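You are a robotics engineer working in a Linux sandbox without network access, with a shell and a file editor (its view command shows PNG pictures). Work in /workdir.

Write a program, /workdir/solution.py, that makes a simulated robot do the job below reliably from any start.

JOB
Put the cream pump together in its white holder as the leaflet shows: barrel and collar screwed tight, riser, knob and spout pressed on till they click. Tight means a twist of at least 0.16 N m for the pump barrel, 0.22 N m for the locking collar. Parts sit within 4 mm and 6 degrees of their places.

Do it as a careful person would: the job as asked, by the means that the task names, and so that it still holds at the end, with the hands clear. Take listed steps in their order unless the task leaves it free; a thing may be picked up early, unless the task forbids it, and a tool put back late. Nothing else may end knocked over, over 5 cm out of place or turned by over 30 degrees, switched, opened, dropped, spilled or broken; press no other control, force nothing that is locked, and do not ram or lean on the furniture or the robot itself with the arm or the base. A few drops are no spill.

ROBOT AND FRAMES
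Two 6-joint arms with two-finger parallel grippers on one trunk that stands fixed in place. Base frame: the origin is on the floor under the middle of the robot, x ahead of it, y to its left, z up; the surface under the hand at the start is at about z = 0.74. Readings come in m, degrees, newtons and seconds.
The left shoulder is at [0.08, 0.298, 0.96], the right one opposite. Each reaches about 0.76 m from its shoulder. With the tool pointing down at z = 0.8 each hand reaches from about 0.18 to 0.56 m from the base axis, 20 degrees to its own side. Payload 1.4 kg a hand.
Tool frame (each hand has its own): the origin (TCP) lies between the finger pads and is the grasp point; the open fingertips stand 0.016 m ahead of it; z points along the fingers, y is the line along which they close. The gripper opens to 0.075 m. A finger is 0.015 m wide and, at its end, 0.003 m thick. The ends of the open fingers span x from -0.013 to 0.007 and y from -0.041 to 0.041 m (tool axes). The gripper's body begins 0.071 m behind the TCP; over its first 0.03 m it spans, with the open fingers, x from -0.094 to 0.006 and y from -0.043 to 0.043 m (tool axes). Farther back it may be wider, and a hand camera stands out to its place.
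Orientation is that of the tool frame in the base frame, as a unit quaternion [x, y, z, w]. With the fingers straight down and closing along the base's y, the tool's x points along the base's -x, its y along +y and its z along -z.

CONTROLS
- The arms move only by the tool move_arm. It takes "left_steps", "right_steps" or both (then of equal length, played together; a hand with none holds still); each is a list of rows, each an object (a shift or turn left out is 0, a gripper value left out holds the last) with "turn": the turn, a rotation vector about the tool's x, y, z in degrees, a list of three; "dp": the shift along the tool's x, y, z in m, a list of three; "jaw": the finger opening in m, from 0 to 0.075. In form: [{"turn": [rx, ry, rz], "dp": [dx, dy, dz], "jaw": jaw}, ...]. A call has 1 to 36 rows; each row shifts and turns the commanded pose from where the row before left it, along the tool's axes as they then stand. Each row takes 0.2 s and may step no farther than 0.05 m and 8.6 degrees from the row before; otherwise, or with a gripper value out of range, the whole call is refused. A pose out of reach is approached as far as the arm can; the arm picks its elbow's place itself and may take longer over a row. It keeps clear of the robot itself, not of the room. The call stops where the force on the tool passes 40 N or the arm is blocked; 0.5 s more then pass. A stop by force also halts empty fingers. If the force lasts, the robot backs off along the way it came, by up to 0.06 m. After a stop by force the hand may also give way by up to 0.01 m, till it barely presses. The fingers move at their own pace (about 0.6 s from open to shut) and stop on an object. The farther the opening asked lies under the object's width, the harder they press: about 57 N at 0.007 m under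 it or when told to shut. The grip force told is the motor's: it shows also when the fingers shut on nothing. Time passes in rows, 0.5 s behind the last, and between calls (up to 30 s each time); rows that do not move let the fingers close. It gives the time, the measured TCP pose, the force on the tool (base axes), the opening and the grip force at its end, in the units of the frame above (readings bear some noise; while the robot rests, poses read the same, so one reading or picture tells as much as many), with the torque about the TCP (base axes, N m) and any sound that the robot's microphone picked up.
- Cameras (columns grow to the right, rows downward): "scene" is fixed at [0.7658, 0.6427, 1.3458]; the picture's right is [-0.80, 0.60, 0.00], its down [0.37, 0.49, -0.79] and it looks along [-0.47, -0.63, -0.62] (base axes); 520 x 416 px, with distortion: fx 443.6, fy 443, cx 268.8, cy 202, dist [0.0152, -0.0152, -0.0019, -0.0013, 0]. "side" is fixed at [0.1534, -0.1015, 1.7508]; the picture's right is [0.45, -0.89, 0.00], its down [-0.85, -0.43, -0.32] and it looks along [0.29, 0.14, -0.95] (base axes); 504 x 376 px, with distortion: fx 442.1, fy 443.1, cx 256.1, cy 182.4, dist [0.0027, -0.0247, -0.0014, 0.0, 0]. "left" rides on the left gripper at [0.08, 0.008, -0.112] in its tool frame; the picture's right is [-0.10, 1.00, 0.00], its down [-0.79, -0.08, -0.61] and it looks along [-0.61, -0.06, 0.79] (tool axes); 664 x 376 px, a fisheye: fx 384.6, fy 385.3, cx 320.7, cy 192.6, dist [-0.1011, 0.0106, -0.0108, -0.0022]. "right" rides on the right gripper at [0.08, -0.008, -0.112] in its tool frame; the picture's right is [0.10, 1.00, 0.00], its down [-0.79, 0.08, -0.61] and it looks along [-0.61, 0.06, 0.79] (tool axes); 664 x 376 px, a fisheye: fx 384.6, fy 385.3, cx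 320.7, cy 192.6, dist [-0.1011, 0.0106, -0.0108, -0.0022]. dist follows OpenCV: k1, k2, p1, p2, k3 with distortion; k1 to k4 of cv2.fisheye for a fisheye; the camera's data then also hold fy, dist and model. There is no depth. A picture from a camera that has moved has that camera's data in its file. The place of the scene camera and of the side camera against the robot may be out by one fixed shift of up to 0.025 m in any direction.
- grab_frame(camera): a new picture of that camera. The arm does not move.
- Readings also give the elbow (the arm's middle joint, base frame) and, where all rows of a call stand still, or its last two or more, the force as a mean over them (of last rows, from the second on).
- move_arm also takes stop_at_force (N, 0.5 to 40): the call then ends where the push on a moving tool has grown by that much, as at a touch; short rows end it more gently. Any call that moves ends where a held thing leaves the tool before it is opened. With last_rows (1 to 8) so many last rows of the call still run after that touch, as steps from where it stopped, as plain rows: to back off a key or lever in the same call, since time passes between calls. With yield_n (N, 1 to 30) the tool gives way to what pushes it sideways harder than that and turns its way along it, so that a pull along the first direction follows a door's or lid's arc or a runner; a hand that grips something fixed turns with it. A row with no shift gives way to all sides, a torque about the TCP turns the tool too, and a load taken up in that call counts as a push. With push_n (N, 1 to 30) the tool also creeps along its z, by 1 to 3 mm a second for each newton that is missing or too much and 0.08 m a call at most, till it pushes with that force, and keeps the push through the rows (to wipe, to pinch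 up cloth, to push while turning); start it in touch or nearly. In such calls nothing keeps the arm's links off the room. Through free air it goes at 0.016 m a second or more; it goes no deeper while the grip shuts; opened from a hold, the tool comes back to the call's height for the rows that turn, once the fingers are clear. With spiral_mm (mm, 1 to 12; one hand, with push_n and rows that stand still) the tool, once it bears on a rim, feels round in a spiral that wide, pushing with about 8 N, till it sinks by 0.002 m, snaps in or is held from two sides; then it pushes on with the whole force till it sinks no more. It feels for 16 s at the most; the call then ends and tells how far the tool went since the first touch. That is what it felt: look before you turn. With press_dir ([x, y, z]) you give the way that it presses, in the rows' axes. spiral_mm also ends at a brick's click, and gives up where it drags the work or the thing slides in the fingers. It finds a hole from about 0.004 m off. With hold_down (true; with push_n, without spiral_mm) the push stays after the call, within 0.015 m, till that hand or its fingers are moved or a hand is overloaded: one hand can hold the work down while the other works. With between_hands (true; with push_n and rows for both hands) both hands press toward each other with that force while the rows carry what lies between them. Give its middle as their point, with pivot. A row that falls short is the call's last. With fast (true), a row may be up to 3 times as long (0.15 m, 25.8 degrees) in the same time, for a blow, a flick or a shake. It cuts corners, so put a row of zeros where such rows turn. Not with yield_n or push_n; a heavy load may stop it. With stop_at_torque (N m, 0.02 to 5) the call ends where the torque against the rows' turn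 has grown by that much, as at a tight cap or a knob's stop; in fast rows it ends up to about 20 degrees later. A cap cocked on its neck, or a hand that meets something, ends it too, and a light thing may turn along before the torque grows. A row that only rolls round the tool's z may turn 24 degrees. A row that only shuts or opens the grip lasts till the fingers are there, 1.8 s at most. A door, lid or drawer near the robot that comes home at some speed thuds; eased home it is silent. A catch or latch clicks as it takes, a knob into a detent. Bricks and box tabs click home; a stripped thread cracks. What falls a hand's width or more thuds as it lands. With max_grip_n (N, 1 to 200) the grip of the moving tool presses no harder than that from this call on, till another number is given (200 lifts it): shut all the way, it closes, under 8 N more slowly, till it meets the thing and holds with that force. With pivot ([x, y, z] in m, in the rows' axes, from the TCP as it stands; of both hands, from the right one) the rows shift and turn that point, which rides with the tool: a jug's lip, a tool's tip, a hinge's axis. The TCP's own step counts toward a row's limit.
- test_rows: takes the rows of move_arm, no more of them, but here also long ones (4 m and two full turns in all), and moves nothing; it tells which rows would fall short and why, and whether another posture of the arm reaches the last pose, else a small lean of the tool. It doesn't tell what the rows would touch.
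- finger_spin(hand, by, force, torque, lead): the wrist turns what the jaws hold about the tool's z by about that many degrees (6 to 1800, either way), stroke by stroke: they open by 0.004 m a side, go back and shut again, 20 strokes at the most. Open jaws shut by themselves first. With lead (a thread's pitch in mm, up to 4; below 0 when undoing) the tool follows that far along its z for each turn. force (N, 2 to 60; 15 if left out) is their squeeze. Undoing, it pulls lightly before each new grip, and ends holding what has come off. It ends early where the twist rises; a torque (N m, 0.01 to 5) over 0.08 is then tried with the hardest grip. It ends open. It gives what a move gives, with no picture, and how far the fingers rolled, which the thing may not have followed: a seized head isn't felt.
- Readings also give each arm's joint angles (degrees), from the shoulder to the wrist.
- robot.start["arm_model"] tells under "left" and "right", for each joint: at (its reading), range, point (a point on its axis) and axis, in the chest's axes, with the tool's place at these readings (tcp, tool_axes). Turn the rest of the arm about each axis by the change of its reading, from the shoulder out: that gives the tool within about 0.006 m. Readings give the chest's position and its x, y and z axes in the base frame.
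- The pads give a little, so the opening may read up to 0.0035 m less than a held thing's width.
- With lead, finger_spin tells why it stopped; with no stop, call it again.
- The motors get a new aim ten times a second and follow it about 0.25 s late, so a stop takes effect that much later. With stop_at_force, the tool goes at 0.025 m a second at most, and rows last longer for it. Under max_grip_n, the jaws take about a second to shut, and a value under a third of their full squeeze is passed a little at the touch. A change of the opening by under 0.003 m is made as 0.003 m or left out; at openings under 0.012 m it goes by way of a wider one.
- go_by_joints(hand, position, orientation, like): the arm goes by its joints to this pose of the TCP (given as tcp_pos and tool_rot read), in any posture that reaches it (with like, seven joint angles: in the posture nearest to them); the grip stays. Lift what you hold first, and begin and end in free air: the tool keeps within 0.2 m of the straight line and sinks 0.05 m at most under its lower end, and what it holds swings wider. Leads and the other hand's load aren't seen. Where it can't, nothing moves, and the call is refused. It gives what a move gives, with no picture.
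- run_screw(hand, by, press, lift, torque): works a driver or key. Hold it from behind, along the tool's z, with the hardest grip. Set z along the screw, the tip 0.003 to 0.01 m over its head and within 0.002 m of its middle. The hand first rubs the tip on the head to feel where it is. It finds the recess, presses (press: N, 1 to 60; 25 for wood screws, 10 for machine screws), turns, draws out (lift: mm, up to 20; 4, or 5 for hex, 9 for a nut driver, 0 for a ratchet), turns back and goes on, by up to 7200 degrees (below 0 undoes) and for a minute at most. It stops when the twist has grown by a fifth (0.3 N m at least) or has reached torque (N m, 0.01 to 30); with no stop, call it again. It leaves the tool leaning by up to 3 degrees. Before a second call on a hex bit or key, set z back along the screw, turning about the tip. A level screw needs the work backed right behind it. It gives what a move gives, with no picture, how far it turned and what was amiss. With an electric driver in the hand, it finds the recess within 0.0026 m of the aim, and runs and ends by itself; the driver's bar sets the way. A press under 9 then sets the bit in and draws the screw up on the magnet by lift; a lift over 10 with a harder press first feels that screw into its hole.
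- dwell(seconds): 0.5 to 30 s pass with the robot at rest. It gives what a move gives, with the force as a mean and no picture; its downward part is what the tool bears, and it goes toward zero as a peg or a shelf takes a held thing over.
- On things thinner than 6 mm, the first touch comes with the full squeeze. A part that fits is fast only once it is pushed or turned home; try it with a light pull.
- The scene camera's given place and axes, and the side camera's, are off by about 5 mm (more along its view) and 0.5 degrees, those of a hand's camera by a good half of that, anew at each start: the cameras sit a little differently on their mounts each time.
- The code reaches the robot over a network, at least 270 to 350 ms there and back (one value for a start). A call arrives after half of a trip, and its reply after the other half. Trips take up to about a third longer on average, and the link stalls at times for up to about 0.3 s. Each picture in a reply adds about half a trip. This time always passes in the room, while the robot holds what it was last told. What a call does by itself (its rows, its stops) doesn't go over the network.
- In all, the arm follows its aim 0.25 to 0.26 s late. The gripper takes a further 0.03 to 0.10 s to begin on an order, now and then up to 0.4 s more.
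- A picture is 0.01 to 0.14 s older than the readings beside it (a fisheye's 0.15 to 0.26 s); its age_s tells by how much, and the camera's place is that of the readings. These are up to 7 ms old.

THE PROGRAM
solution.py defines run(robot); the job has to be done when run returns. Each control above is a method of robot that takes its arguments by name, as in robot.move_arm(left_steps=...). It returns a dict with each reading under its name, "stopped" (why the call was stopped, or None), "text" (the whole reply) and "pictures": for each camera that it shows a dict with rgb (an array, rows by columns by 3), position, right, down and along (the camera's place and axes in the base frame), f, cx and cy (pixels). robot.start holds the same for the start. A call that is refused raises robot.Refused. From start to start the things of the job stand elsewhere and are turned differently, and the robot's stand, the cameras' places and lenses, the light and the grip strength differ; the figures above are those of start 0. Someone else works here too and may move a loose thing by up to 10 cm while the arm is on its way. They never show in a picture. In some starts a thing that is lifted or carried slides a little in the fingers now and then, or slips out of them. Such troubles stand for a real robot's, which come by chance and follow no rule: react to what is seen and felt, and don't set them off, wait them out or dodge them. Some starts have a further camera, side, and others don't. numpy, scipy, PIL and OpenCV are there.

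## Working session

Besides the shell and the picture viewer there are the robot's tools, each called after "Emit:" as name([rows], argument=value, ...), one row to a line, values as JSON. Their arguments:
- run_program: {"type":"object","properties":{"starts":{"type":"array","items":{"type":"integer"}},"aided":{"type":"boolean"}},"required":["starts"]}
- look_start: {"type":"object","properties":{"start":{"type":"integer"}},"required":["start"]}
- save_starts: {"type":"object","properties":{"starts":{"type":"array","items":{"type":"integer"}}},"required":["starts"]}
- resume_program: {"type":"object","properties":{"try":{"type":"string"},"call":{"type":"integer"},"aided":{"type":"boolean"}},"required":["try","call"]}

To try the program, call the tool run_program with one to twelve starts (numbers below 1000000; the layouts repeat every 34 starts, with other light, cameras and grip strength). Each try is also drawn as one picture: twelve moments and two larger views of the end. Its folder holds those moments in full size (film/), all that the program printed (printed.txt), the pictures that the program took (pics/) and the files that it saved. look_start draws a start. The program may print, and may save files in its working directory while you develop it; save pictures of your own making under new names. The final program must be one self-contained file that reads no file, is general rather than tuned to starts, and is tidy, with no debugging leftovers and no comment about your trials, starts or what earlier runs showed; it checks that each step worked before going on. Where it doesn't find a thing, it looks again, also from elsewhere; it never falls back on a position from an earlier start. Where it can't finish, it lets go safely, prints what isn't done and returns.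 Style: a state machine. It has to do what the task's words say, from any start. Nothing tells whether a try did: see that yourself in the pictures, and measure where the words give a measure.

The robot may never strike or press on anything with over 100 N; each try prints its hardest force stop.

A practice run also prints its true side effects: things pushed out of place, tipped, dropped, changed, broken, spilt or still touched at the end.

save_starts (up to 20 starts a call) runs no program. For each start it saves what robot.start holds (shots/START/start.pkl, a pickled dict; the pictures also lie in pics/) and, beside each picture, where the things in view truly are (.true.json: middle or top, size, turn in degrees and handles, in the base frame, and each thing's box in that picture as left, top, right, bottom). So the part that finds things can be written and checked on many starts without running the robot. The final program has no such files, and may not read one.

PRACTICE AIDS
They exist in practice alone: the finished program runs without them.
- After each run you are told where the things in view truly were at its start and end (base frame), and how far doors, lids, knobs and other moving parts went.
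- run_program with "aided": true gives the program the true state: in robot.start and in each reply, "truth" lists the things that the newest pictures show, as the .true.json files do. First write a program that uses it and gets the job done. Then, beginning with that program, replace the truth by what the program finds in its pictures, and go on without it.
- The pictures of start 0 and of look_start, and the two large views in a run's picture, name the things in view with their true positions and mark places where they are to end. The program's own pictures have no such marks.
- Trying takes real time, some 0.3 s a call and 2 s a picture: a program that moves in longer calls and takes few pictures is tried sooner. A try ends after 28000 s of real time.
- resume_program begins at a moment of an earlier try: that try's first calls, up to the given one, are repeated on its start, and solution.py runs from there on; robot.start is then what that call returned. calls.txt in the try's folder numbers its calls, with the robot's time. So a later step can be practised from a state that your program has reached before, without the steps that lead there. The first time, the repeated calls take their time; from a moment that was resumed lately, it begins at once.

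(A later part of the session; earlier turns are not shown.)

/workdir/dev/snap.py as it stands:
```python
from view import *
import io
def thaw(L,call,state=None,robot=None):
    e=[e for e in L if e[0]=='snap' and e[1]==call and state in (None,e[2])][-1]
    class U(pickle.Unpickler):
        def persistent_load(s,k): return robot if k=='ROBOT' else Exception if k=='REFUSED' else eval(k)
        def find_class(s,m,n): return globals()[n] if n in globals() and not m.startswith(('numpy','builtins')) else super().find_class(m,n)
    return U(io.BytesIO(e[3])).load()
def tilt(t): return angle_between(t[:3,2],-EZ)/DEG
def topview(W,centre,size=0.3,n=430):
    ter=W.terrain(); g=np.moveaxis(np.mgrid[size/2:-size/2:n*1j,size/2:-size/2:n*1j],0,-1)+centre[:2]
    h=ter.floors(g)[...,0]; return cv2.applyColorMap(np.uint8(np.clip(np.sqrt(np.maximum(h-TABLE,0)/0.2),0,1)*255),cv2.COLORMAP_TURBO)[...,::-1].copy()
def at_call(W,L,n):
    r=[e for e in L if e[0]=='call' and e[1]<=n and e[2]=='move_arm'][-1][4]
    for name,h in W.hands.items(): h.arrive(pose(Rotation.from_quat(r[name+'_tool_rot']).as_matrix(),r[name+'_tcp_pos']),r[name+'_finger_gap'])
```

```bash
cd /workdir && wc -l src/* && cat build.sh
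```

```text
   105 src/00_head.py
   205 src/10_shapes.py
    58 src/15_models.py
   136 src/20_camera.py
    78 src/25_fit.py
   216 src/30_belief.py
   106 src/35_hand.py
    74 src/38_terrain.py
   119 src/40_world.py
   215 src/50_arm.py
   129 src/55_grasp.py
   367 src/60_search.py
    32 src/65_steps.py
   155 src/68_plan.py
   162 src/70_cell.py
   251 src/72_join.py
   151 src/80_job.py
  2559 total
#!/bin/sh
# ./build.sh -> final ; ./build.sh dev/x.py -> with hooks and that run()
cd /workdir
if [ -z "$1" ]; then cat src/*.py > solution.py; else cat src/*.py dev/hooks.py "$@" > solution.py; fi
python -c "import solution" && wc -l solution.py
```

```bash
cd /workdir && ./build.sh dev/log.py && cd dev && time python mock.py 032_start34 2>&1 | tail -15
```

```text
2671 solution.py
The body is in place.
The first ball is in place.
The second ball is in place.
The barrel is in place.
The riser is in place.
The spring is in place.
The plunger is in place.
The cover is in place.
The collar is in place.
The knob is in place.
The spout is in place.
The pump is together.
032_start34 467 37s 
real	0m37.402s
user	0m34.713s
sys	0m2.504s
```

Emit:
run_program(starts=[127,129,131,102,103,104,105,106,107,111,116,133])

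```text
start 127: the program ran to its end; ended at 1244 s after 756 calls; force stops 0; side effects: none; picture: runs/041_start127/film.png
truly, at the start (base frame, m): valve body middle [0.347, 0.403, 0.76], turned -87.0 degrees; valve ball middle [0.442, 0.075, 0.755], turned 1.0 degrees; valve ball middle [0.446, 0.167, 0.755], turned 117.0 degrees; return spring middle [0.545, -0.036, 0.767], turned 177.0 degrees; pump plunger middle [0.216, 0.105, 0.777], turned -93.0 degrees; cover plate middle [0.243, -0.057, 0.746], turned 105.0 degrees; pump barrel middle [0.51, 0.266, 0.76], turned 158.0 degrees; riser tube middle [0.489, -0.303, 0.808], turned -97.0 degrees; locking collar middle [0.242, -0.295, 0.75], turned 45.0 degrees; pump knob middle [0.393, -0.239, 0.76], turned 135.0 degrees; pump spout middle [0.481, -0.378, 0.779], turned -97.0 degrees; drying board middle [0.348, 0.195, 0.752], turned -90.0 degrees; drying board middle [0.439, -0.298, 0.76], turned -97.0 degrees; yellow price ticket middle [0.35, -0.779, 0.77], turned -90.0 degrees; lane divider middle [0.448, -0.779, 0.769], turned -90.0 degrees; leaflet middle [0.686, 0.008, 0.873], turned -91.0 degrees
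truly, at the end (base frame, m): valve body middle [0.388, -0.049, 0.768], turned -90.0 degrees; valve ball middle [0.388, -0.084, 0.763], turned 67.0 degrees; valve ball middle [0.388, -0.02, 0.769], turned 108.0 degrees; return spring middle [0.388, -0.02, 0.805], turned -178.0 degrees; pump plunger middle [0.389, -0.02, 0.87], turned -61.0 degrees; cover plate middle [0.388, -0.05, 0.851], turned -90.0 degrees; pump barrel middle [0.388, -0.02, 0.819], turned -140.0 degrees; riser tube middle [0.388, -0.084, 0.835], turned -78.0 degrees; locking collar middle [0.388, -0.02, 0.867], turned 164.0 degrees; pump knob middle [0.389, -0.02, 0.91], turned -135.0 degrees; pump spout middle [0.364, -0.083, 0.897], turned -91.0 degrees; green plug middle [0.2, 0.508, 0.747], turned -90.0 degrees; red plug middle [0.284, 0.508, 0.747], turned -90.0 degrees; blue plug middle [0.242, 0.578, 0.747], turned -90.0 degrees; yellow plug middle [0.326, 0.578, 0.747], turned -90.0 degrees; drying board middle [0.439, -0.298, 0.76], turned -97.0 degrees
79 The body is in place.
106 The first ball is in place.
135 The second ball is in place.
286 The barrel is in place.
327 The riser is in place.
369 The spring is in place.
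417 The plunger is in place.
489 The cover is in place.
633 The collar is in place.
701 The knob is in place.
754 The spout is in place.
756 The pump is together.

start 129: the program ran to its end; ended at 1635 s after 986 calls; force stops 0; side effects: none; picture: runs/041_start129/film.png
truly, at the start (base frame, m): valve body middle [0.285, -0.009, 0.76], turned -91.0 degrees; valve ball middle [0.516, 0.053, 0.747], turned -99.0 degrees; valve ball middle [0.407, 0.342, 0.747], turned -22.0 degrees; return spring middle [0.261, 0.119, 0.775], turned 138.0 degrees; pump plunger middle [0.419, 0.032, 0.761], turned 180.0 degrees; cover plate middle [0.314, -0.478, 0.751], turned -68.0 degrees; pump barrel middle [0.507, -0.069, 0.76], turned 85.0 degrees; riser tube middle [0.44, -0.306, 0.808], turned -89.0 degrees; locking collar middle [0.204, -0.004, 0.75], turned 159.0 degrees; pump knob middle [0.261, -0.137, 0.752], turned 40.0 degrees; pump spout middle [0.442, -0.381, 0.779], turned -89.0 degrees; drying board middle [0.348, 0.195, 0.752], turned -90.0 degrees; drying board middle [0.39, -0.307, 0.76], turned -89.0 degrees; leaflet middle [0.679, -0.094, 0.873], turned -84.0 degrees
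truly, at the end (base frame, m): valve body middle [0.388, -0.049, 0.768], turned -90.0 degrees; valve ball middle [0.388, -0.084, 0.763], turned -152.0 degrees; valve ball middle [0.388, -0.02, 0.769], turned -173.0 degrees; return spring middle [0.389, -0.02, 0.805], turned 120.0 degrees; pump plunger middle [0.389, -0.019, 0.87], turned -109.0 degrees; cover plate middle [0.388, -0.05, 0.851], turned -90.0 degrees; pump barrel middle [0.388, -0.02, 0.819], turned 58.0 degrees; riser tube middle [0.388, -0.084, 0.835], turned -75.0 degrees; locking collar middle [0.388, -0.02, 0.867], turned -156.0 degrees; pump knob middle [0.389, -0.019, 0.91], turned -25.0 degrees; pump spout middle [0.364, -0.084, 0.897], turned -90.0 degrees; red plug middle [0.284, 0.508, 0.747], turned -90.0 degrees; green plug middle [0.2, 0.508, 0.747], turned -90.0 degrees; yellow plug middle [0.326, 0.578, 0.747], turned -90.0 degrees; drying board middle [0.39, -0.307, 0.76], turned -89.0 degrees; drying board middle [0.348, 0.195, 0.752], turned -90.0 degrees
48 Setback: the spring is not where it was.
127 The body is in place.
164 The first ball is in place.
194 The second ball is in place.
450 The barrel is in place.
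506 The riser is in place.
545 The spring is in place.
635 The plunger is in place.
732 The cover is in place.
893 The collar is in place.
944 The knob is in place.
984 The spout is in place.
986 The pump is together.

start 131: the program ran to its end; ended at 878 s after 332 calls; force stops 0; side effects: none; picture: runs/041_start131/film.png
truly, at the start (base frame, m): valve body middle [0.437, 0.408, 0.767], turned -119.0 degrees; valve ball middle [0.628, 0.19, 0.747], turned -167.0 degrees; valve ball middle [0.524, 0.245, 0.755], turned 34.0 degrees; return spring middle [0.417, 0.215, 0.775], turned 10.0 degrees; pump plunger middle [0.382, 0.27, 0.785], turned 33.0 degrees; cover plate middle [0.533, -0.193, 0.754], turned 20.0 degrees; pump barrel middle [0.367, 0.129, 0.764], turned -161.0 degrees; riser tube middle [0.527, -0.285, 0.808], turned -94.0 degrees; locking collar middle [0.365, -0.364, 0.757], turned -54.0 degrees; pump knob middle [0.621, -0.072, 0.752], turned -82.0 degrees; pump spout middle [0.522, -0.36, 0.779], turned -94.0 degrees; drying board middle [0.462, 0.254, 0.752], turned -109.0 degrees; drying board middle [0.477, -0.282, 0.76], turned -94.0 degrees; yellow price ticket middle [0.5, -0.729, 0.77], turned -90.0 degrees; green plug middle [0.35, 0.558, 0.747], turned -90.0 degrees; red plug middle [0.434, 0.558, 0.747], turned -90.0 degrees
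truly, at the end (base frame, m): valve body middle [0.537, 0.002, 0.768], turned -90.0 degrees; valve ball middle [0.628, 0.19, 0.747], turned -167.0 degrees; return spring middle [0.418, 0.215, 0.775], turned 10.0 degrees; pump plunger middle [0.382, 0.27, 0.785], turned 33.0 degrees; cover plate middle [0.533, -0.193, 0.754], turned 20.0 degrees; pump barrel middle [0.368, 0.129, 0.764], turned -162.0 degrees; riser tube middle [0.527, -0.285, 0.808], turned -94.0 degrees; locking collar middle [0.365, -0.364, 0.757], turned -54.0 degrees; pump knob middle [0.621, -0.072, 0.752], turned -82.0 degrees; pump spout middle [0.522, -0.36, 0.779], turned -94.0 degrees; green plug middle [0.35, 0.558, 0.747], turned -90.0 degrees; red plug middle [0.434, 0.558, 0.747], turned -90.0 degrees; blue plug middle [0.392, 0.628, 0.747], turned -90.0 degrees; drying board middle [0.477, -0.282, 0.76], turned -94.0 degrees; yellow plug middle [0.476, 0.628, 0.747], turned -90.0 degrees; drying board middle [0.462, 0.254, 0.752], turned -109.0 degrees
82 The body is in place.
100 Setback: the first ball slipped out of the fingers.
167 Setback: the first ball slipped out of the fingers.
249 Setback: the first ball is not on its seat.
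331 Setback: the first ball is not on its seat.
332 Not done: first ball, second ball, barrel, riser, spring, plunger, cover, collar, knob, spout

start 102: the program ran to its end; ended at 1334 s after 788 calls; force stops 0; side effects: none; picture: runs/041_start102/film.png
truly, at the start (base frame, m): valve body middle [0.329, 0.316, 0.767], turned -8.0 degrees; valve ball middle [0.53, 0.302, 0.755], turned 159.0 degrees; valve ball middle [0.406, 0.387, 0.747], turned 130.0 degrees; return spring middle [0.296, 0.065, 0.767], turned -22.0 degrees; pump plunger middle [0.62, 0.127, 0.777], turned 12.0 degrees; cover plate middle [0.347, -0.291, 0.754], turned 133.0 degrees; pump barrel middle [0.465, 0.327, 0.798], turned -75.0 degrees; riser tube middle [0.452, -0.24, 0.808], turned -81.0 degrees; locking collar middle [0.6, 0.008, 0.75], turned -3.0 degrees; pump knob middle [0.596, -0.149, 0.752], turned 122.0 degrees; pump spout middle [0.465, -0.313, 0.779], turned -81.0 degrees; drying board middle [0.448, 0.245, 0.752], turned -90.0 degrees; drying board middle [0.403, -0.248, 0.76], turned -81.0 degrees; red plug middle [0.384, 0.558, 0.747], turned -90.0 degrees; green plug middle [0.3, 0.558, 0.747], turned -90.0 degrees; blue plug middle [0.342, 0.628, 0.747], turned -90.0 degrees
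truly, at the end (base frame, m): valve body middle [0.489, 0.002, 0.768], turned -90.0 degrees; return spring middle [0.488, 0.032, 0.805], turned 55.0 degrees; pump plunger middle [0.489, 0.031, 0.87], turned 6.0 degrees; cover plate middle [0.489, 0.0, 0.851], turned -92.0 degrees; pump barrel middle [0.489, 0.031, 0.819], turned -122.0 degrees; riser tube middle [0.489, -0.033, 0.835], turned -66.0 degrees; locking collar middle [0.489, 0.031, 0.867], turned 31.0 degrees; pump knob middle [0.489, 0.031, 0.91], turned 145.0 degrees; pump spout middle [0.464, -0.033, 0.897], turned -90.0 degrees; green plug middle [0.3, 0.558, 0.747], turned -90.0 degrees; red plug middle [0.384, 0.558, 0.747], turned -90.0 degrees; blue plug middle [0.342, 0.628, 0.747], turned -90.0 degrees; yellow plug middle [0.426, 0.628, 0.747], turned -90.0 degrees; drying board middle [0.403, -0.248, 0.76], turned -81.0 degrees; drying board middle [0.448, 0.245, 0.752], turned -90.0 degrees; yellow price ticket middle [0.45, -0.729, 0.77], turned -90.0 degrees
81 The body is in place.
108 The first ball is in place.
142 The second ball is in place.
270 The barrel is in place.
314 The riser is in place.
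350 The spring is in place.
391 The plunger is in place.
541 The cover is in place.
681 The collar is in place.
736 The knob is in place.
786 The spout is in place.
788 The pump is together.

start 103: the program ran to its end; ended at 1327 s after 834 calls; force stops 0; side effects: none; picture: runs/041_start103/film.png
truly, at the start (base frame, m): valve body middle [0.315, 0.19, 0.766], turned -165.0 degrees; valve ball middle [0.352, 0.359, 0.755], turned -92.0 degrees; valve ball middle [0.297, 0.274, 0.747], turned -29.0 degrees; return spring middle [0.452, 0.234, 0.775], turned 152.0 degrees; pump plunger middle [0.657, 0.212, 0.777], turned 141.0 degrees; cover plate middle [0.358, -0.433, 0.751], turned -155.0 degrees; pump barrel middle [0.347, -0.005, 0.76], turned -97.0 degrees; riser tube middle [0.476, -0.263, 0.808], turned -87.0 degrees; locking collar middle [0.389, -0.105, 0.75], turned 9.0 degrees; pump knob middle [0.437, -0.177, 0.76], turned -9.0 degrees; pump spout middle [0.48, -0.338, 0.779], turned -87.0 degrees; drying board middle [0.426, -0.266, 0.76], turned -87.0 degrees; drying board middle [0.441, 0.262, 0.752], turned -88.0 degrees; leaflet middle [0.712, -0.137, 0.873], turned -111.0 degrees
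truly, at the end (base frame, m): valve body middle [0.489, 0.002, 0.768], turned -90.0 degrees; valve ball middle [0.488, -0.034, 0.763], turned 98.0 degrees; valve ball middle [0.489, 0.03, 0.769], turned -117.0 degrees; return spring middle [0.487, 0.03, 0.805], turned 165.0 degrees; pump plunger middle [0.489, 0.031, 0.87], turned 124.0 degrees; cover plate middle [0.488, 0.002, 0.85], turned -91.0 degrees; pump barrel middle [0.489, 0.031, 0.819], turned -165.0 degrees; riser tube middle [0.489, -0.033, 0.835], turned -70.0 degrees; locking collar middle [0.489, 0.031, 0.868], turned 174.0 degrees; pump knob middle [0.489, 0.031, 0.91], turned 73.0 degrees; pump spout middle [0.464, -0.034, 0.897], turned -90.0 degrees; green plug middle [0.3, 0.558, 0.747], turned -90.0 degrees; red plug middle [0.384, 0.558, 0.747], turned -90.0 degrees; blue plug middle [0.342, 0.628, 0.747], turned -90.0 degrees; yellow plug middle [0.426, 0.628, 0.747], turned -90.0 degrees; drying board middle [0.441, 0.262, 0.752], turned -88.0 degrees
77 The body is in place.
110 The first ball is in place.
202 The second ball is in place.
340 The barrel is in place.
400 The riser is in place.
440 The spring is in place.
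485 The plunger is in place.
540 The cover is in place.
719 The collar is in place.
776 The knob is in place.
832 The spout is in place.
834 The pump is together.

start 104: the program ran to its end; ended at 1254 s after 748 calls; force stops 0; side effects: none; picture: runs/041_start104/film.png
truly, at the start (base frame, m): valve body middle [0.208, 0.12, 0.76], turned 82.0 degrees; valve ball middle [0.43, 0.278, 0.755], turned -12.0 degrees; valve ball middle [0.389, 0.223, 0.755], turned 179.0 degrees; return spring middle [0.275, -0.072, 0.767], turned 178.0 degrees; pump plunger middle [0.413, 0.052, 0.777], turned 55.0 degrees; cover plate middle [0.227, -0.223, 0.754], turned 83.0 degrees; pump barrel middle [0.253, 0.017, 0.76], turned 174.0 degrees; riser tube middle [0.342, -0.287, 0.808], turned -100.0 degrees; locking collar middle [0.57, -0.338, 0.75], turned 48.0 degrees; pump knob middle [0.463, -0.346, 0.752], turned 136.0 degrees; pump spout middle [0.329, -0.361, 0.779], turned -100.0 degrees; drying board middle [0.292, -0.278, 0.76], turned -100.0 degrees; drying board middle [0.367, 0.232, 0.752], turned -100.0 degrees; leaflet middle [0.633, -0.014, 0.873], turned -80.0 degrees
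truly, at the end (base frame, m): valve body middle [0.388, -0.049, 0.768], turned -90.0 degrees; return spring middle [0.388, -0.021, 0.805], turned 122.0 degrees; pump plunger middle [0.389, -0.019, 0.87], turned 112.0 degrees; cover plate middle [0.388, -0.05, 0.851], turned -89.0 degrees; pump barrel middle [0.388, -0.02, 0.819], turned 97.0 degrees; riser tube middle [0.388, -0.084, 0.835], turned -73.0 degrees; locking collar middle [0.388, -0.02, 0.867], turned 81.0 degrees; pump knob middle [0.389, -0.019, 0.91], turned -167.0 degrees; pump spout middle [0.364, -0.084, 0.897], turned -89.0 degrees; green plug middle [0.2, 0.508, 0.747], turned -90.0 degrees; red plug middle [0.284, 0.508, 0.747], turned -90.0 degrees; yellow plug middle [0.326, 0.578, 0.747], turned -90.0 degrees; drying board middle [0.292, -0.278, 0.76], turned -100.0 degrees; drying board middle [0.367, 0.232, 0.752], turned -100.0 degrees; yellow price ticket middle [0.35, -0.779, 0.77], turned -90.0 degrees; lane divider middle [0.448, -0.779, 0.769], turned -90.0 degrees
78 The body is in place.
100 The first ball is in place.
124 The second ball is in place.
284 The barrel is in place.
334 The riser is in place.
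382 The spring is in place.
447 The plunger is in place.
507 The cover is in place.
640 The collar is in place.
692 The knob is in place.
746 The spout is in place.
748 The pump is together.

start 105: the program ran to its end; ended at 1545 s after 878 calls; force stops 0; side effects: none; picture: runs/041_start105/film.png
truly, at the start (base frame, m): valve body middle [0.698, 0.367, 0.76], turned 70.0 degrees; valve ball middle [0.507, 0.213, 0.755], turned 92.0 degrees; valve ball middle [0.451, 0.115, 0.764], turned 22.0 degrees; return spring middle [0.602, 0.351, 0.767], turned -8.0 degrees; pump plunger middle [0.296, 0.294, 0.777], turned -149.0 degrees; cover plate middle [0.469, -0.379, 0.746], turned 24.0 degrees; pump barrel middle [0.548, 0.136, 0.76], turned -115.0 degrees; riser tube middle [0.437, -0.18, 0.808], turned -89.0 degrees; locking collar middle [0.355, 0.105, 0.75], turned 91.0 degrees; pump knob middle [0.567, -0.027, 0.752], turned 143.0 degrees; pump spout middle [0.439, -0.255, 0.779], turned -89.0 degrees; drying board middle [0.448, 0.295, 0.752], turned -90.0 degrees; drying board middle [0.387, -0.18, 0.76], turned -89.0 degrees; yellow price ticket middle [0.45, -0.679, 0.77], turned -90.0 degrees; green price ticket middle [0.45, -0.742, 0.77], turned -90.0 degrees; lane divider middle [0.548, -0.679, 0.769], turned -90.0 degrees
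truly, at the end (base frame, m): valve body middle [0.489, 0.052, 0.768], turned -90.0 degrees; return spring middle [0.49, 0.081, 0.805], turned -53.0 degrees; pump plunger middle [0.489, 0.081, 0.87], turned -96.0 degrees; cover plate middle [0.489, 0.05, 0.851], turned -89.0 degrees; pump barrel middle [0.489, 0.081, 0.819], turned -176.0 degrees; riser tube middle [0.489, 0.017, 0.835], turned -50.0 degrees; locking collar middle [0.489, 0.081, 0.867], turned 138.0 degrees; pump knob middle [0.489, 0.081, 0.91], turned 105.0 degrees; pump spout middle [0.464, 0.016, 0.897], turned -89.0 degrees; green plug middle [0.3, 0.608, 0.747], turned -90.0 degrees; red plug middle [0.384, 0.608, 0.747], turned -90.0 degrees; blue plug middle [0.342, 0.678, 0.747], turned -90.0 degrees; yellow plug middle [0.426, 0.678, 0.747], turned -90.0 degrees; yellow price ticket middle [0.45, -0.679, 0.77], turned -90.0 degrees; drying board middle [0.448, 0.295, 0.752], turned -90.0 degrees; green price ticket middle [0.45, -0.742, 0.77], turned -90.0 degrees
46 Setback: no room to grip the second ball.
166 The body is in place.
199 The first ball is in place.
224 The second ball is in place.
376 The barrel is in place.
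436 The riser is in place.
484 The spring is in place.
525 The plunger is in place.
622 The cover is in place.
763 The collar is in place.
826 The knob is in place.
876 The spout is in place.
878 The pump is together.

start 106: the program ran to its end; ended at 1275 s after 746 calls; force stops 0; side effects: none; picture: runs/041_start106/film.png
truly, at the start (base frame, m): valve body middle [0.459, 0.206, 0.765], turned -61.0 degrees; valve ball middle [0.35, 0.054, 0.747], turned 155.0 degrees; valve ball middle [0.518, 0.042, 0.747], turned -41.0 degrees; return spring middle [0.506, -0.085, 0.767], turned 45.0 degrees; pump plunger middle [0.47, -0.006, 0.777], turned -44.0 degrees; cover plate middle [0.242, -0.267, 0.754], turned -33.0 degrees; pump barrel middle [0.48, 0.106, 0.763], turned 30.0 degrees; riser tube middle [0.398, -0.3, 0.808], turned -90.0 degrees; locking collar middle [0.499, -0.194, 0.75], turned 63.0 degrees; pump knob middle [0.207, -0.376, 0.752], turned 44.0 degrees; pump spout middle [0.399, -0.375, 0.779], turned -90.0 degrees; drying board middle [0.348, -0.3, 0.76], turned -90.0 degrees; drying board middle [0.334, 0.188, 0.752], turned -84.0 degrees; leaflet middle [0.69, -0.084, 0.873], turned -79.0 degrees
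truly, at the end (base frame, m): valve body middle [0.388, -0.049, 0.768], turned -90.0 degrees; valve ball middle [0.389, -0.019, 0.769], turned -71.0 degrees; valve ball middle [0.388, -0.083, 0.763], turned -27.0 degrees; return spring middle [0.39, -0.019, 0.805], turned 72.0 degrees; pump plunger middle [0.389, -0.02, 0.87], turned 21.0 degrees; cover plate middle [0.388, -0.05, 0.851], turned -92.0 degrees; pump barrel middle [0.388, -0.02, 0.819], turned 101.0 degrees; riser tube middle [0.388, -0.084, 0.835], turned -30.0 degrees; locking collar middle [0.388, -0.02, 0.867], turned 125.0 degrees; pump knob middle [0.389, -0.02, 0.91], turned -139.0 degrees; pump spout middle [0.364, -0.084, 0.897], turned -90.0 degrees; red plug middle [0.284, 0.508, 0.747], turned -90.0 degrees; green plug middle [0.2, 0.508, 0.747], turned -90.0 degrees; blue plug middle [0.242, 0.578, 0.747], turned -90.0 degrees; drying board middle [0.348, -0.3, 0.76], turned -90.0 degrees; yellow price ticket middle [0.35, -0.779, 0.77], turned -90.0 degrees
87 The body is in place.
110 The first ball is in place.
141 The second ball is in place.
293 The barrel is in place.
342 The riser is in place.
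403 The spring is in place.
444 The plunger is in place.
497 The cover is in place.
643 The collar is in place.
704 The knob is in place.
744 The spout is in place.
746 The pump is together.

start 107: the program ran to its end; ended at 1320 s after 774 calls; force stops 0; side effects: none; picture: runs/041_start107/film.png
truly, at the start (base frame, m): valve body middle [0.23, 0.147, 0.766], turned -135.0 degrees; valve ball middle [0.49, 0.073, 0.747], turned 9.0 degrees; valve ball middle [0.344, 0.016, 0.747], turned -100.0 degrees; return spring middle [0.3, -0.175, 0.767], turned 44.0 degrees; pump plunger middle [0.2, 0.249, 0.777], turned 128.0 degrees; cover plate middle [0.514, -0.097, 0.746], turned 103.0 degrees; pump barrel middle [0.268, -0.052, 0.76], turned 58.0 degrees; riser tube middle [0.371, -0.382, 0.808], turned -87.0 degrees; locking collar middle [0.23, -0.191, 0.75], turned -155.0 degrees; pump knob middle [0.248, -0.437, 0.76], turned 142.0 degrees; pump spout middle [0.376, -0.457, 0.779], turned -87.0 degrees; drying board middle [0.348, 0.145, 0.752], turned -90.0 degrees; drying board middle [0.321, -0.384, 0.76], turned -87.0 degrees; leaflet middle [0.687, -0.165, 0.873], turned -93.0 degrees
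truly, at the end (base frame, m): valve body middle [0.388, -0.099, 0.768], turned -91.0 degrees; return spring middle [0.388, -0.071, 0.805], turned 106.0 degrees; pump plunger middle [0.389, -0.07, 0.87], turned -59.0 degrees; cover plate middle [0.388, -0.101, 0.851], turned -92.0 degrees; pump barrel middle [0.388, -0.07, 0.819], turned 106.0 degrees; riser tube middle [0.388, -0.134, 0.835], turned -37.0 degrees; locking collar middle [0.388, -0.07, 0.867], turned 20.0 degrees; pump knob middle [0.389, -0.07, 0.91], turned -73.0 degrees; pump spout middle [0.363, -0.134, 0.897], turned -90.0 degrees; red plug middle [0.284, 0.458, 0.747], turned -90.0 degrees; green plug middle [0.2, 0.458, 0.747], turned -90.0 degrees; blue plug middle [0.242, 0.528, 0.747], turned -90.0 degrees; yellow plug middle [0.326, 0.528, 0.747], turned -90.0 degrees; drying board middle [0.321, -0.384, 0.76], turned -87.0 degrees; drying board middle [0.348, 0.145, 0.752], turned -90.0 degrees; yellow price ticket middle [0.35, -0.829, 0.77], turned -90.0 degrees
111 The body is in place.
132 The first ball is in place.
166 The second ball is in place.
312 The barrel is in place.
363 The riser is in place.
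406 The spring is in place.
458 The plunger is in place.
508 The cover is in place.
663 The collar is in place.
714 The knob is in place.
772 The spout is in place.
774 The pump is together.

start 111: the program ran to its end; ended at 1297 s after 773 calls; force stops 0; side effects: none; picture: runs/041_start111/film.png
truly, at the start (base frame, m): valve body middle [0.301, 0.231, 0.768], turned -55.0 degrees; valve ball middle [0.435, -0.055, 0.755], turned 130.0 degrees; valve ball middle [0.556, 0.242, 0.747], turned 117.0 degrees; return spring middle [0.353, 0.019, 0.767], turned 96.0 degrees; pump plunger middle [0.35, -0.119, 0.777], turned 116.0 degrees; cover plate middle [0.55, -0.443, 0.751], turned 6.0 degrees; pump barrel middle [0.555, -0.039, 0.76], turned -179.0 degrees; riser tube middle [0.472, -0.322, 0.808], turned -100.0 degrees; locking collar middle [0.285, -0.117, 0.75], turned -2.0 degrees; pump knob middle [0.258, -0.365, 0.752], turned 87.0 degrees; pump spout middle [0.46, -0.396, 0.779], turned -100.0 degrees; drying board middle [0.423, -0.313, 0.76], turned -100.0 degrees; drying board middle [0.396, 0.196, 0.752], turned -79.0 degrees; leaflet middle [0.749, -0.056, 0.873], turned -96.0 degrees
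truly, at the end (base frame, m): valve body middle [0.438, -0.099, 0.768], turned -90.0 degrees; valve ball middle [0.439, -0.07, 0.769], turned -43.0 degrees; return spring middle [0.44, -0.07, 0.805], turned 87.0 degrees; pump plunger middle [0.439, -0.069, 0.87], turned 64.0 degrees; cover plate middle [0.438, -0.1, 0.851], turned -92.0 degrees; pump barrel middle [0.438, -0.07, 0.819], turned -75.0 degrees; riser tube middle [0.438, -0.134, 0.835], turned -79.0 degrees; locking collar middle [0.438, -0.07, 0.867], turned -88.0 degrees; pump knob middle [0.439, -0.069, 0.91], turned 52.0 degrees; pump spout middle [0.414, -0.133, 0.897], turned -90.0 degrees; green plug middle [0.25, 0.458, 0.747], turned -90.0 degrees; blue plug middle [0.292, 0.528, 0.747], turned -90.0 degrees; red plug middle [0.334, 0.458, 0.747], turned -90.0 degrees; yellow plug middle [0.376, 0.528, 0.747], turned -90.0 degrees; drying board middle [0.423, -0.313, 0.76], turned -100.0 degrees; drying board middle [0.396, 0.196, 0.752], turned -79.0 degrees
96 The body is in place.
130 The first ball is in place.
159 The second ball is in place.
194 Setback: no room to turn the barrel.
315 The barrel is in place.
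370 The riser is in place.
408 The spring is in place.
449 The plunger is in place.
528 The cover is in place.
661 The collar is in place.
714 The knob is in place.
771 The spout is in place.
773 The pump is together.

start 116: the program ran to its end; ended at 1287 s after 737 calls; force stops 0; side effects: none; picture: runs/041_start116/film.png
truly, at the start (base frame, m): valve body middle [0.282, -0.036, 0.76], turned -28.0 degrees; valve ball middle [0.41, 0.132, 0.755], turned -83.0 degrees; valve ball middle [0.442, 0.107, 0.755], turned -70.0 degrees; return spring middle [0.549, -0.123, 0.767], turned 133.0 degrees; pump plunger middle [0.371, 0.182, 0.785], turned 75.0 degrees; cover plate middle [0.565, -0.229, 0.746], turned -68.0 degrees; pump barrel middle [0.568, 0.193, 0.76], turned 81.0 degrees; riser tube middle [0.433, -0.376, 0.808], turned -95.0 degrees; locking collar middle [0.32, -0.18, 0.75], turned -138.0 degrees; pump knob middle [0.458, -0.201, 0.752], turned -30.0 degrees; pump spout middle [0.426, -0.451, 0.779], turned -95.0 degrees; drying board middle [0.382, 0.158, 0.752], turned -94.0 degrees; drying board middle [0.383, -0.371, 0.76], turned -95.0 degrees; red plug middle [0.334, 0.458, 0.747], turned -90.0 degrees; green plug middle [0.25, 0.458, 0.747], turned -90.0 degrees
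truly, at the end (base frame, m): valve body middle [0.438, -0.099, 0.768], turned -90.0 degrees; return spring middle [0.438, -0.07, 0.805], turned 135.0 degrees; pump plunger middle [0.438, -0.07, 0.87], turned -3.0 degrees; cover plate middle [0.438, -0.1, 0.851], turned -91.0 degrees; pump barrel middle [0.439, -0.07, 0.819], turned 164.0 degrees; riser tube middle [0.438, -0.134, 0.835], turned -56.0 degrees; locking collar middle [0.439, -0.07, 0.867], turned 172.0 degrees; pump knob middle [0.438, -0.07, 0.91], turned -24.0 degrees; pump spout middle [0.414, -0.133, 0.897], turned -91.0 degrees; green plug middle [0.25, 0.458, 0.747], turned -90.0 degrees; red plug middle [0.334, 0.458, 0.747], turned -90.0 degrees; drying board middle [0.383, -0.371, 0.76], turned -95.0 degrees; drying board middle [0.382, 0.158, 0.752], turned -94.0 degrees
83 The body is in place.
126 The first ball is in place.
157 The second ball is in place.
301 The barrel is in place.
355 The riser is in place.
402 The spring is in place.
443 The plunger is in place.
489 The cover is in place.
625 The collar is in place.
693 The knob is in place.
735 The spout is in place.
737 The pump is together.

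start 133: the program ran to its end; ended at 1269 s after 763 calls; force stops 0; side effects: none; picture: runs/041_start133/film.png
truly, at the start (base frame, m): valve body middle [0.255, 0.203, 0.767], turned -18.0 degrees; valve ball middle [0.313, 0.028, 0.747], turned 143.0 degrees; valve ball middle [0.364, -0.054, 0.764], turned -32.0 degrees; return spring middle [0.491, -0.022, 0.767], turned -60.0 degrees; pump plunger middle [0.524, -0.142, 0.777], turned -86.0 degrees; cover plate middle [0.241, -0.167, 0.751], turned 18.0 degrees; pump barrel middle [0.254, 0.354, 0.76], turned 13.0 degrees; riser tube middle [0.374, -0.272, 0.808], turned -82.0 degrees; locking collar middle [0.269, -0.283, 0.758], turned 128.0 degrees; pump knob middle [0.421, -0.267, 0.76], turned 175.0 degrees; pump spout middle [0.385, -0.347, 0.779], turned -82.0 degrees; drying board middle [0.324, -0.279, 0.76], turned -82.0 degrees; drying board middle [0.367, 0.187, 0.752], turned -87.0 degrees; leaflet middle [0.706, -0.025, 0.873], turned -96.0 degrees
truly, at the end (base frame, m): valve body middle [0.388, -0.049, 0.768], turned -91.0 degrees; valve ball middle [0.387, -0.084, 0.763], turned -10.0 degrees; return spring middle [0.388, -0.019, 0.805], turned -77.0 degrees; pump plunger middle [0.388, -0.02, 0.87], turned -58.0 degrees; cover plate middle [0.388, -0.051, 0.851], turned -89.0 degrees; pump barrel middle [0.388, -0.02, 0.819], turned 107.0 degrees; riser tube middle [0.388, -0.084, 0.835], turned -36.0 degrees; locking collar middle [0.388, -0.02, 0.867], turned -117.0 degrees; pump knob middle [0.388, -0.02, 0.91], turned 168.0 degrees; pump spout middle [0.363, -0.085, 0.897], turned -89.0 degrees; red plug middle [0.284, 0.508, 0.747], turned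 -90.0 degrees; green plug middle [0.2, 0.508, 0.747], turned -90.0 degrees; blue plug middle [0.242, 0.578, 0.747], turned -90.0 degrees; yellow plug middle [0.326, 0.578, 0.747], turned -90.0 degrees; drying board middle [0.324, -0.279, 0.76], turned -82.0 degrees; yellow price ticket middle [0.35, -0.779, 0.77], turned -90.0 degrees
101 The body is in place.
126 The first ball is in place.
157 The second ball is in place.
300 The barrel is in place.
347 The riser is in place.
392 The spring is in place.
441 The plunger is in place.
530 The cover is in place.
666 The collar is in place.
719 The knob is in place.
761 The spout is in place.
763 The pump is together.
```

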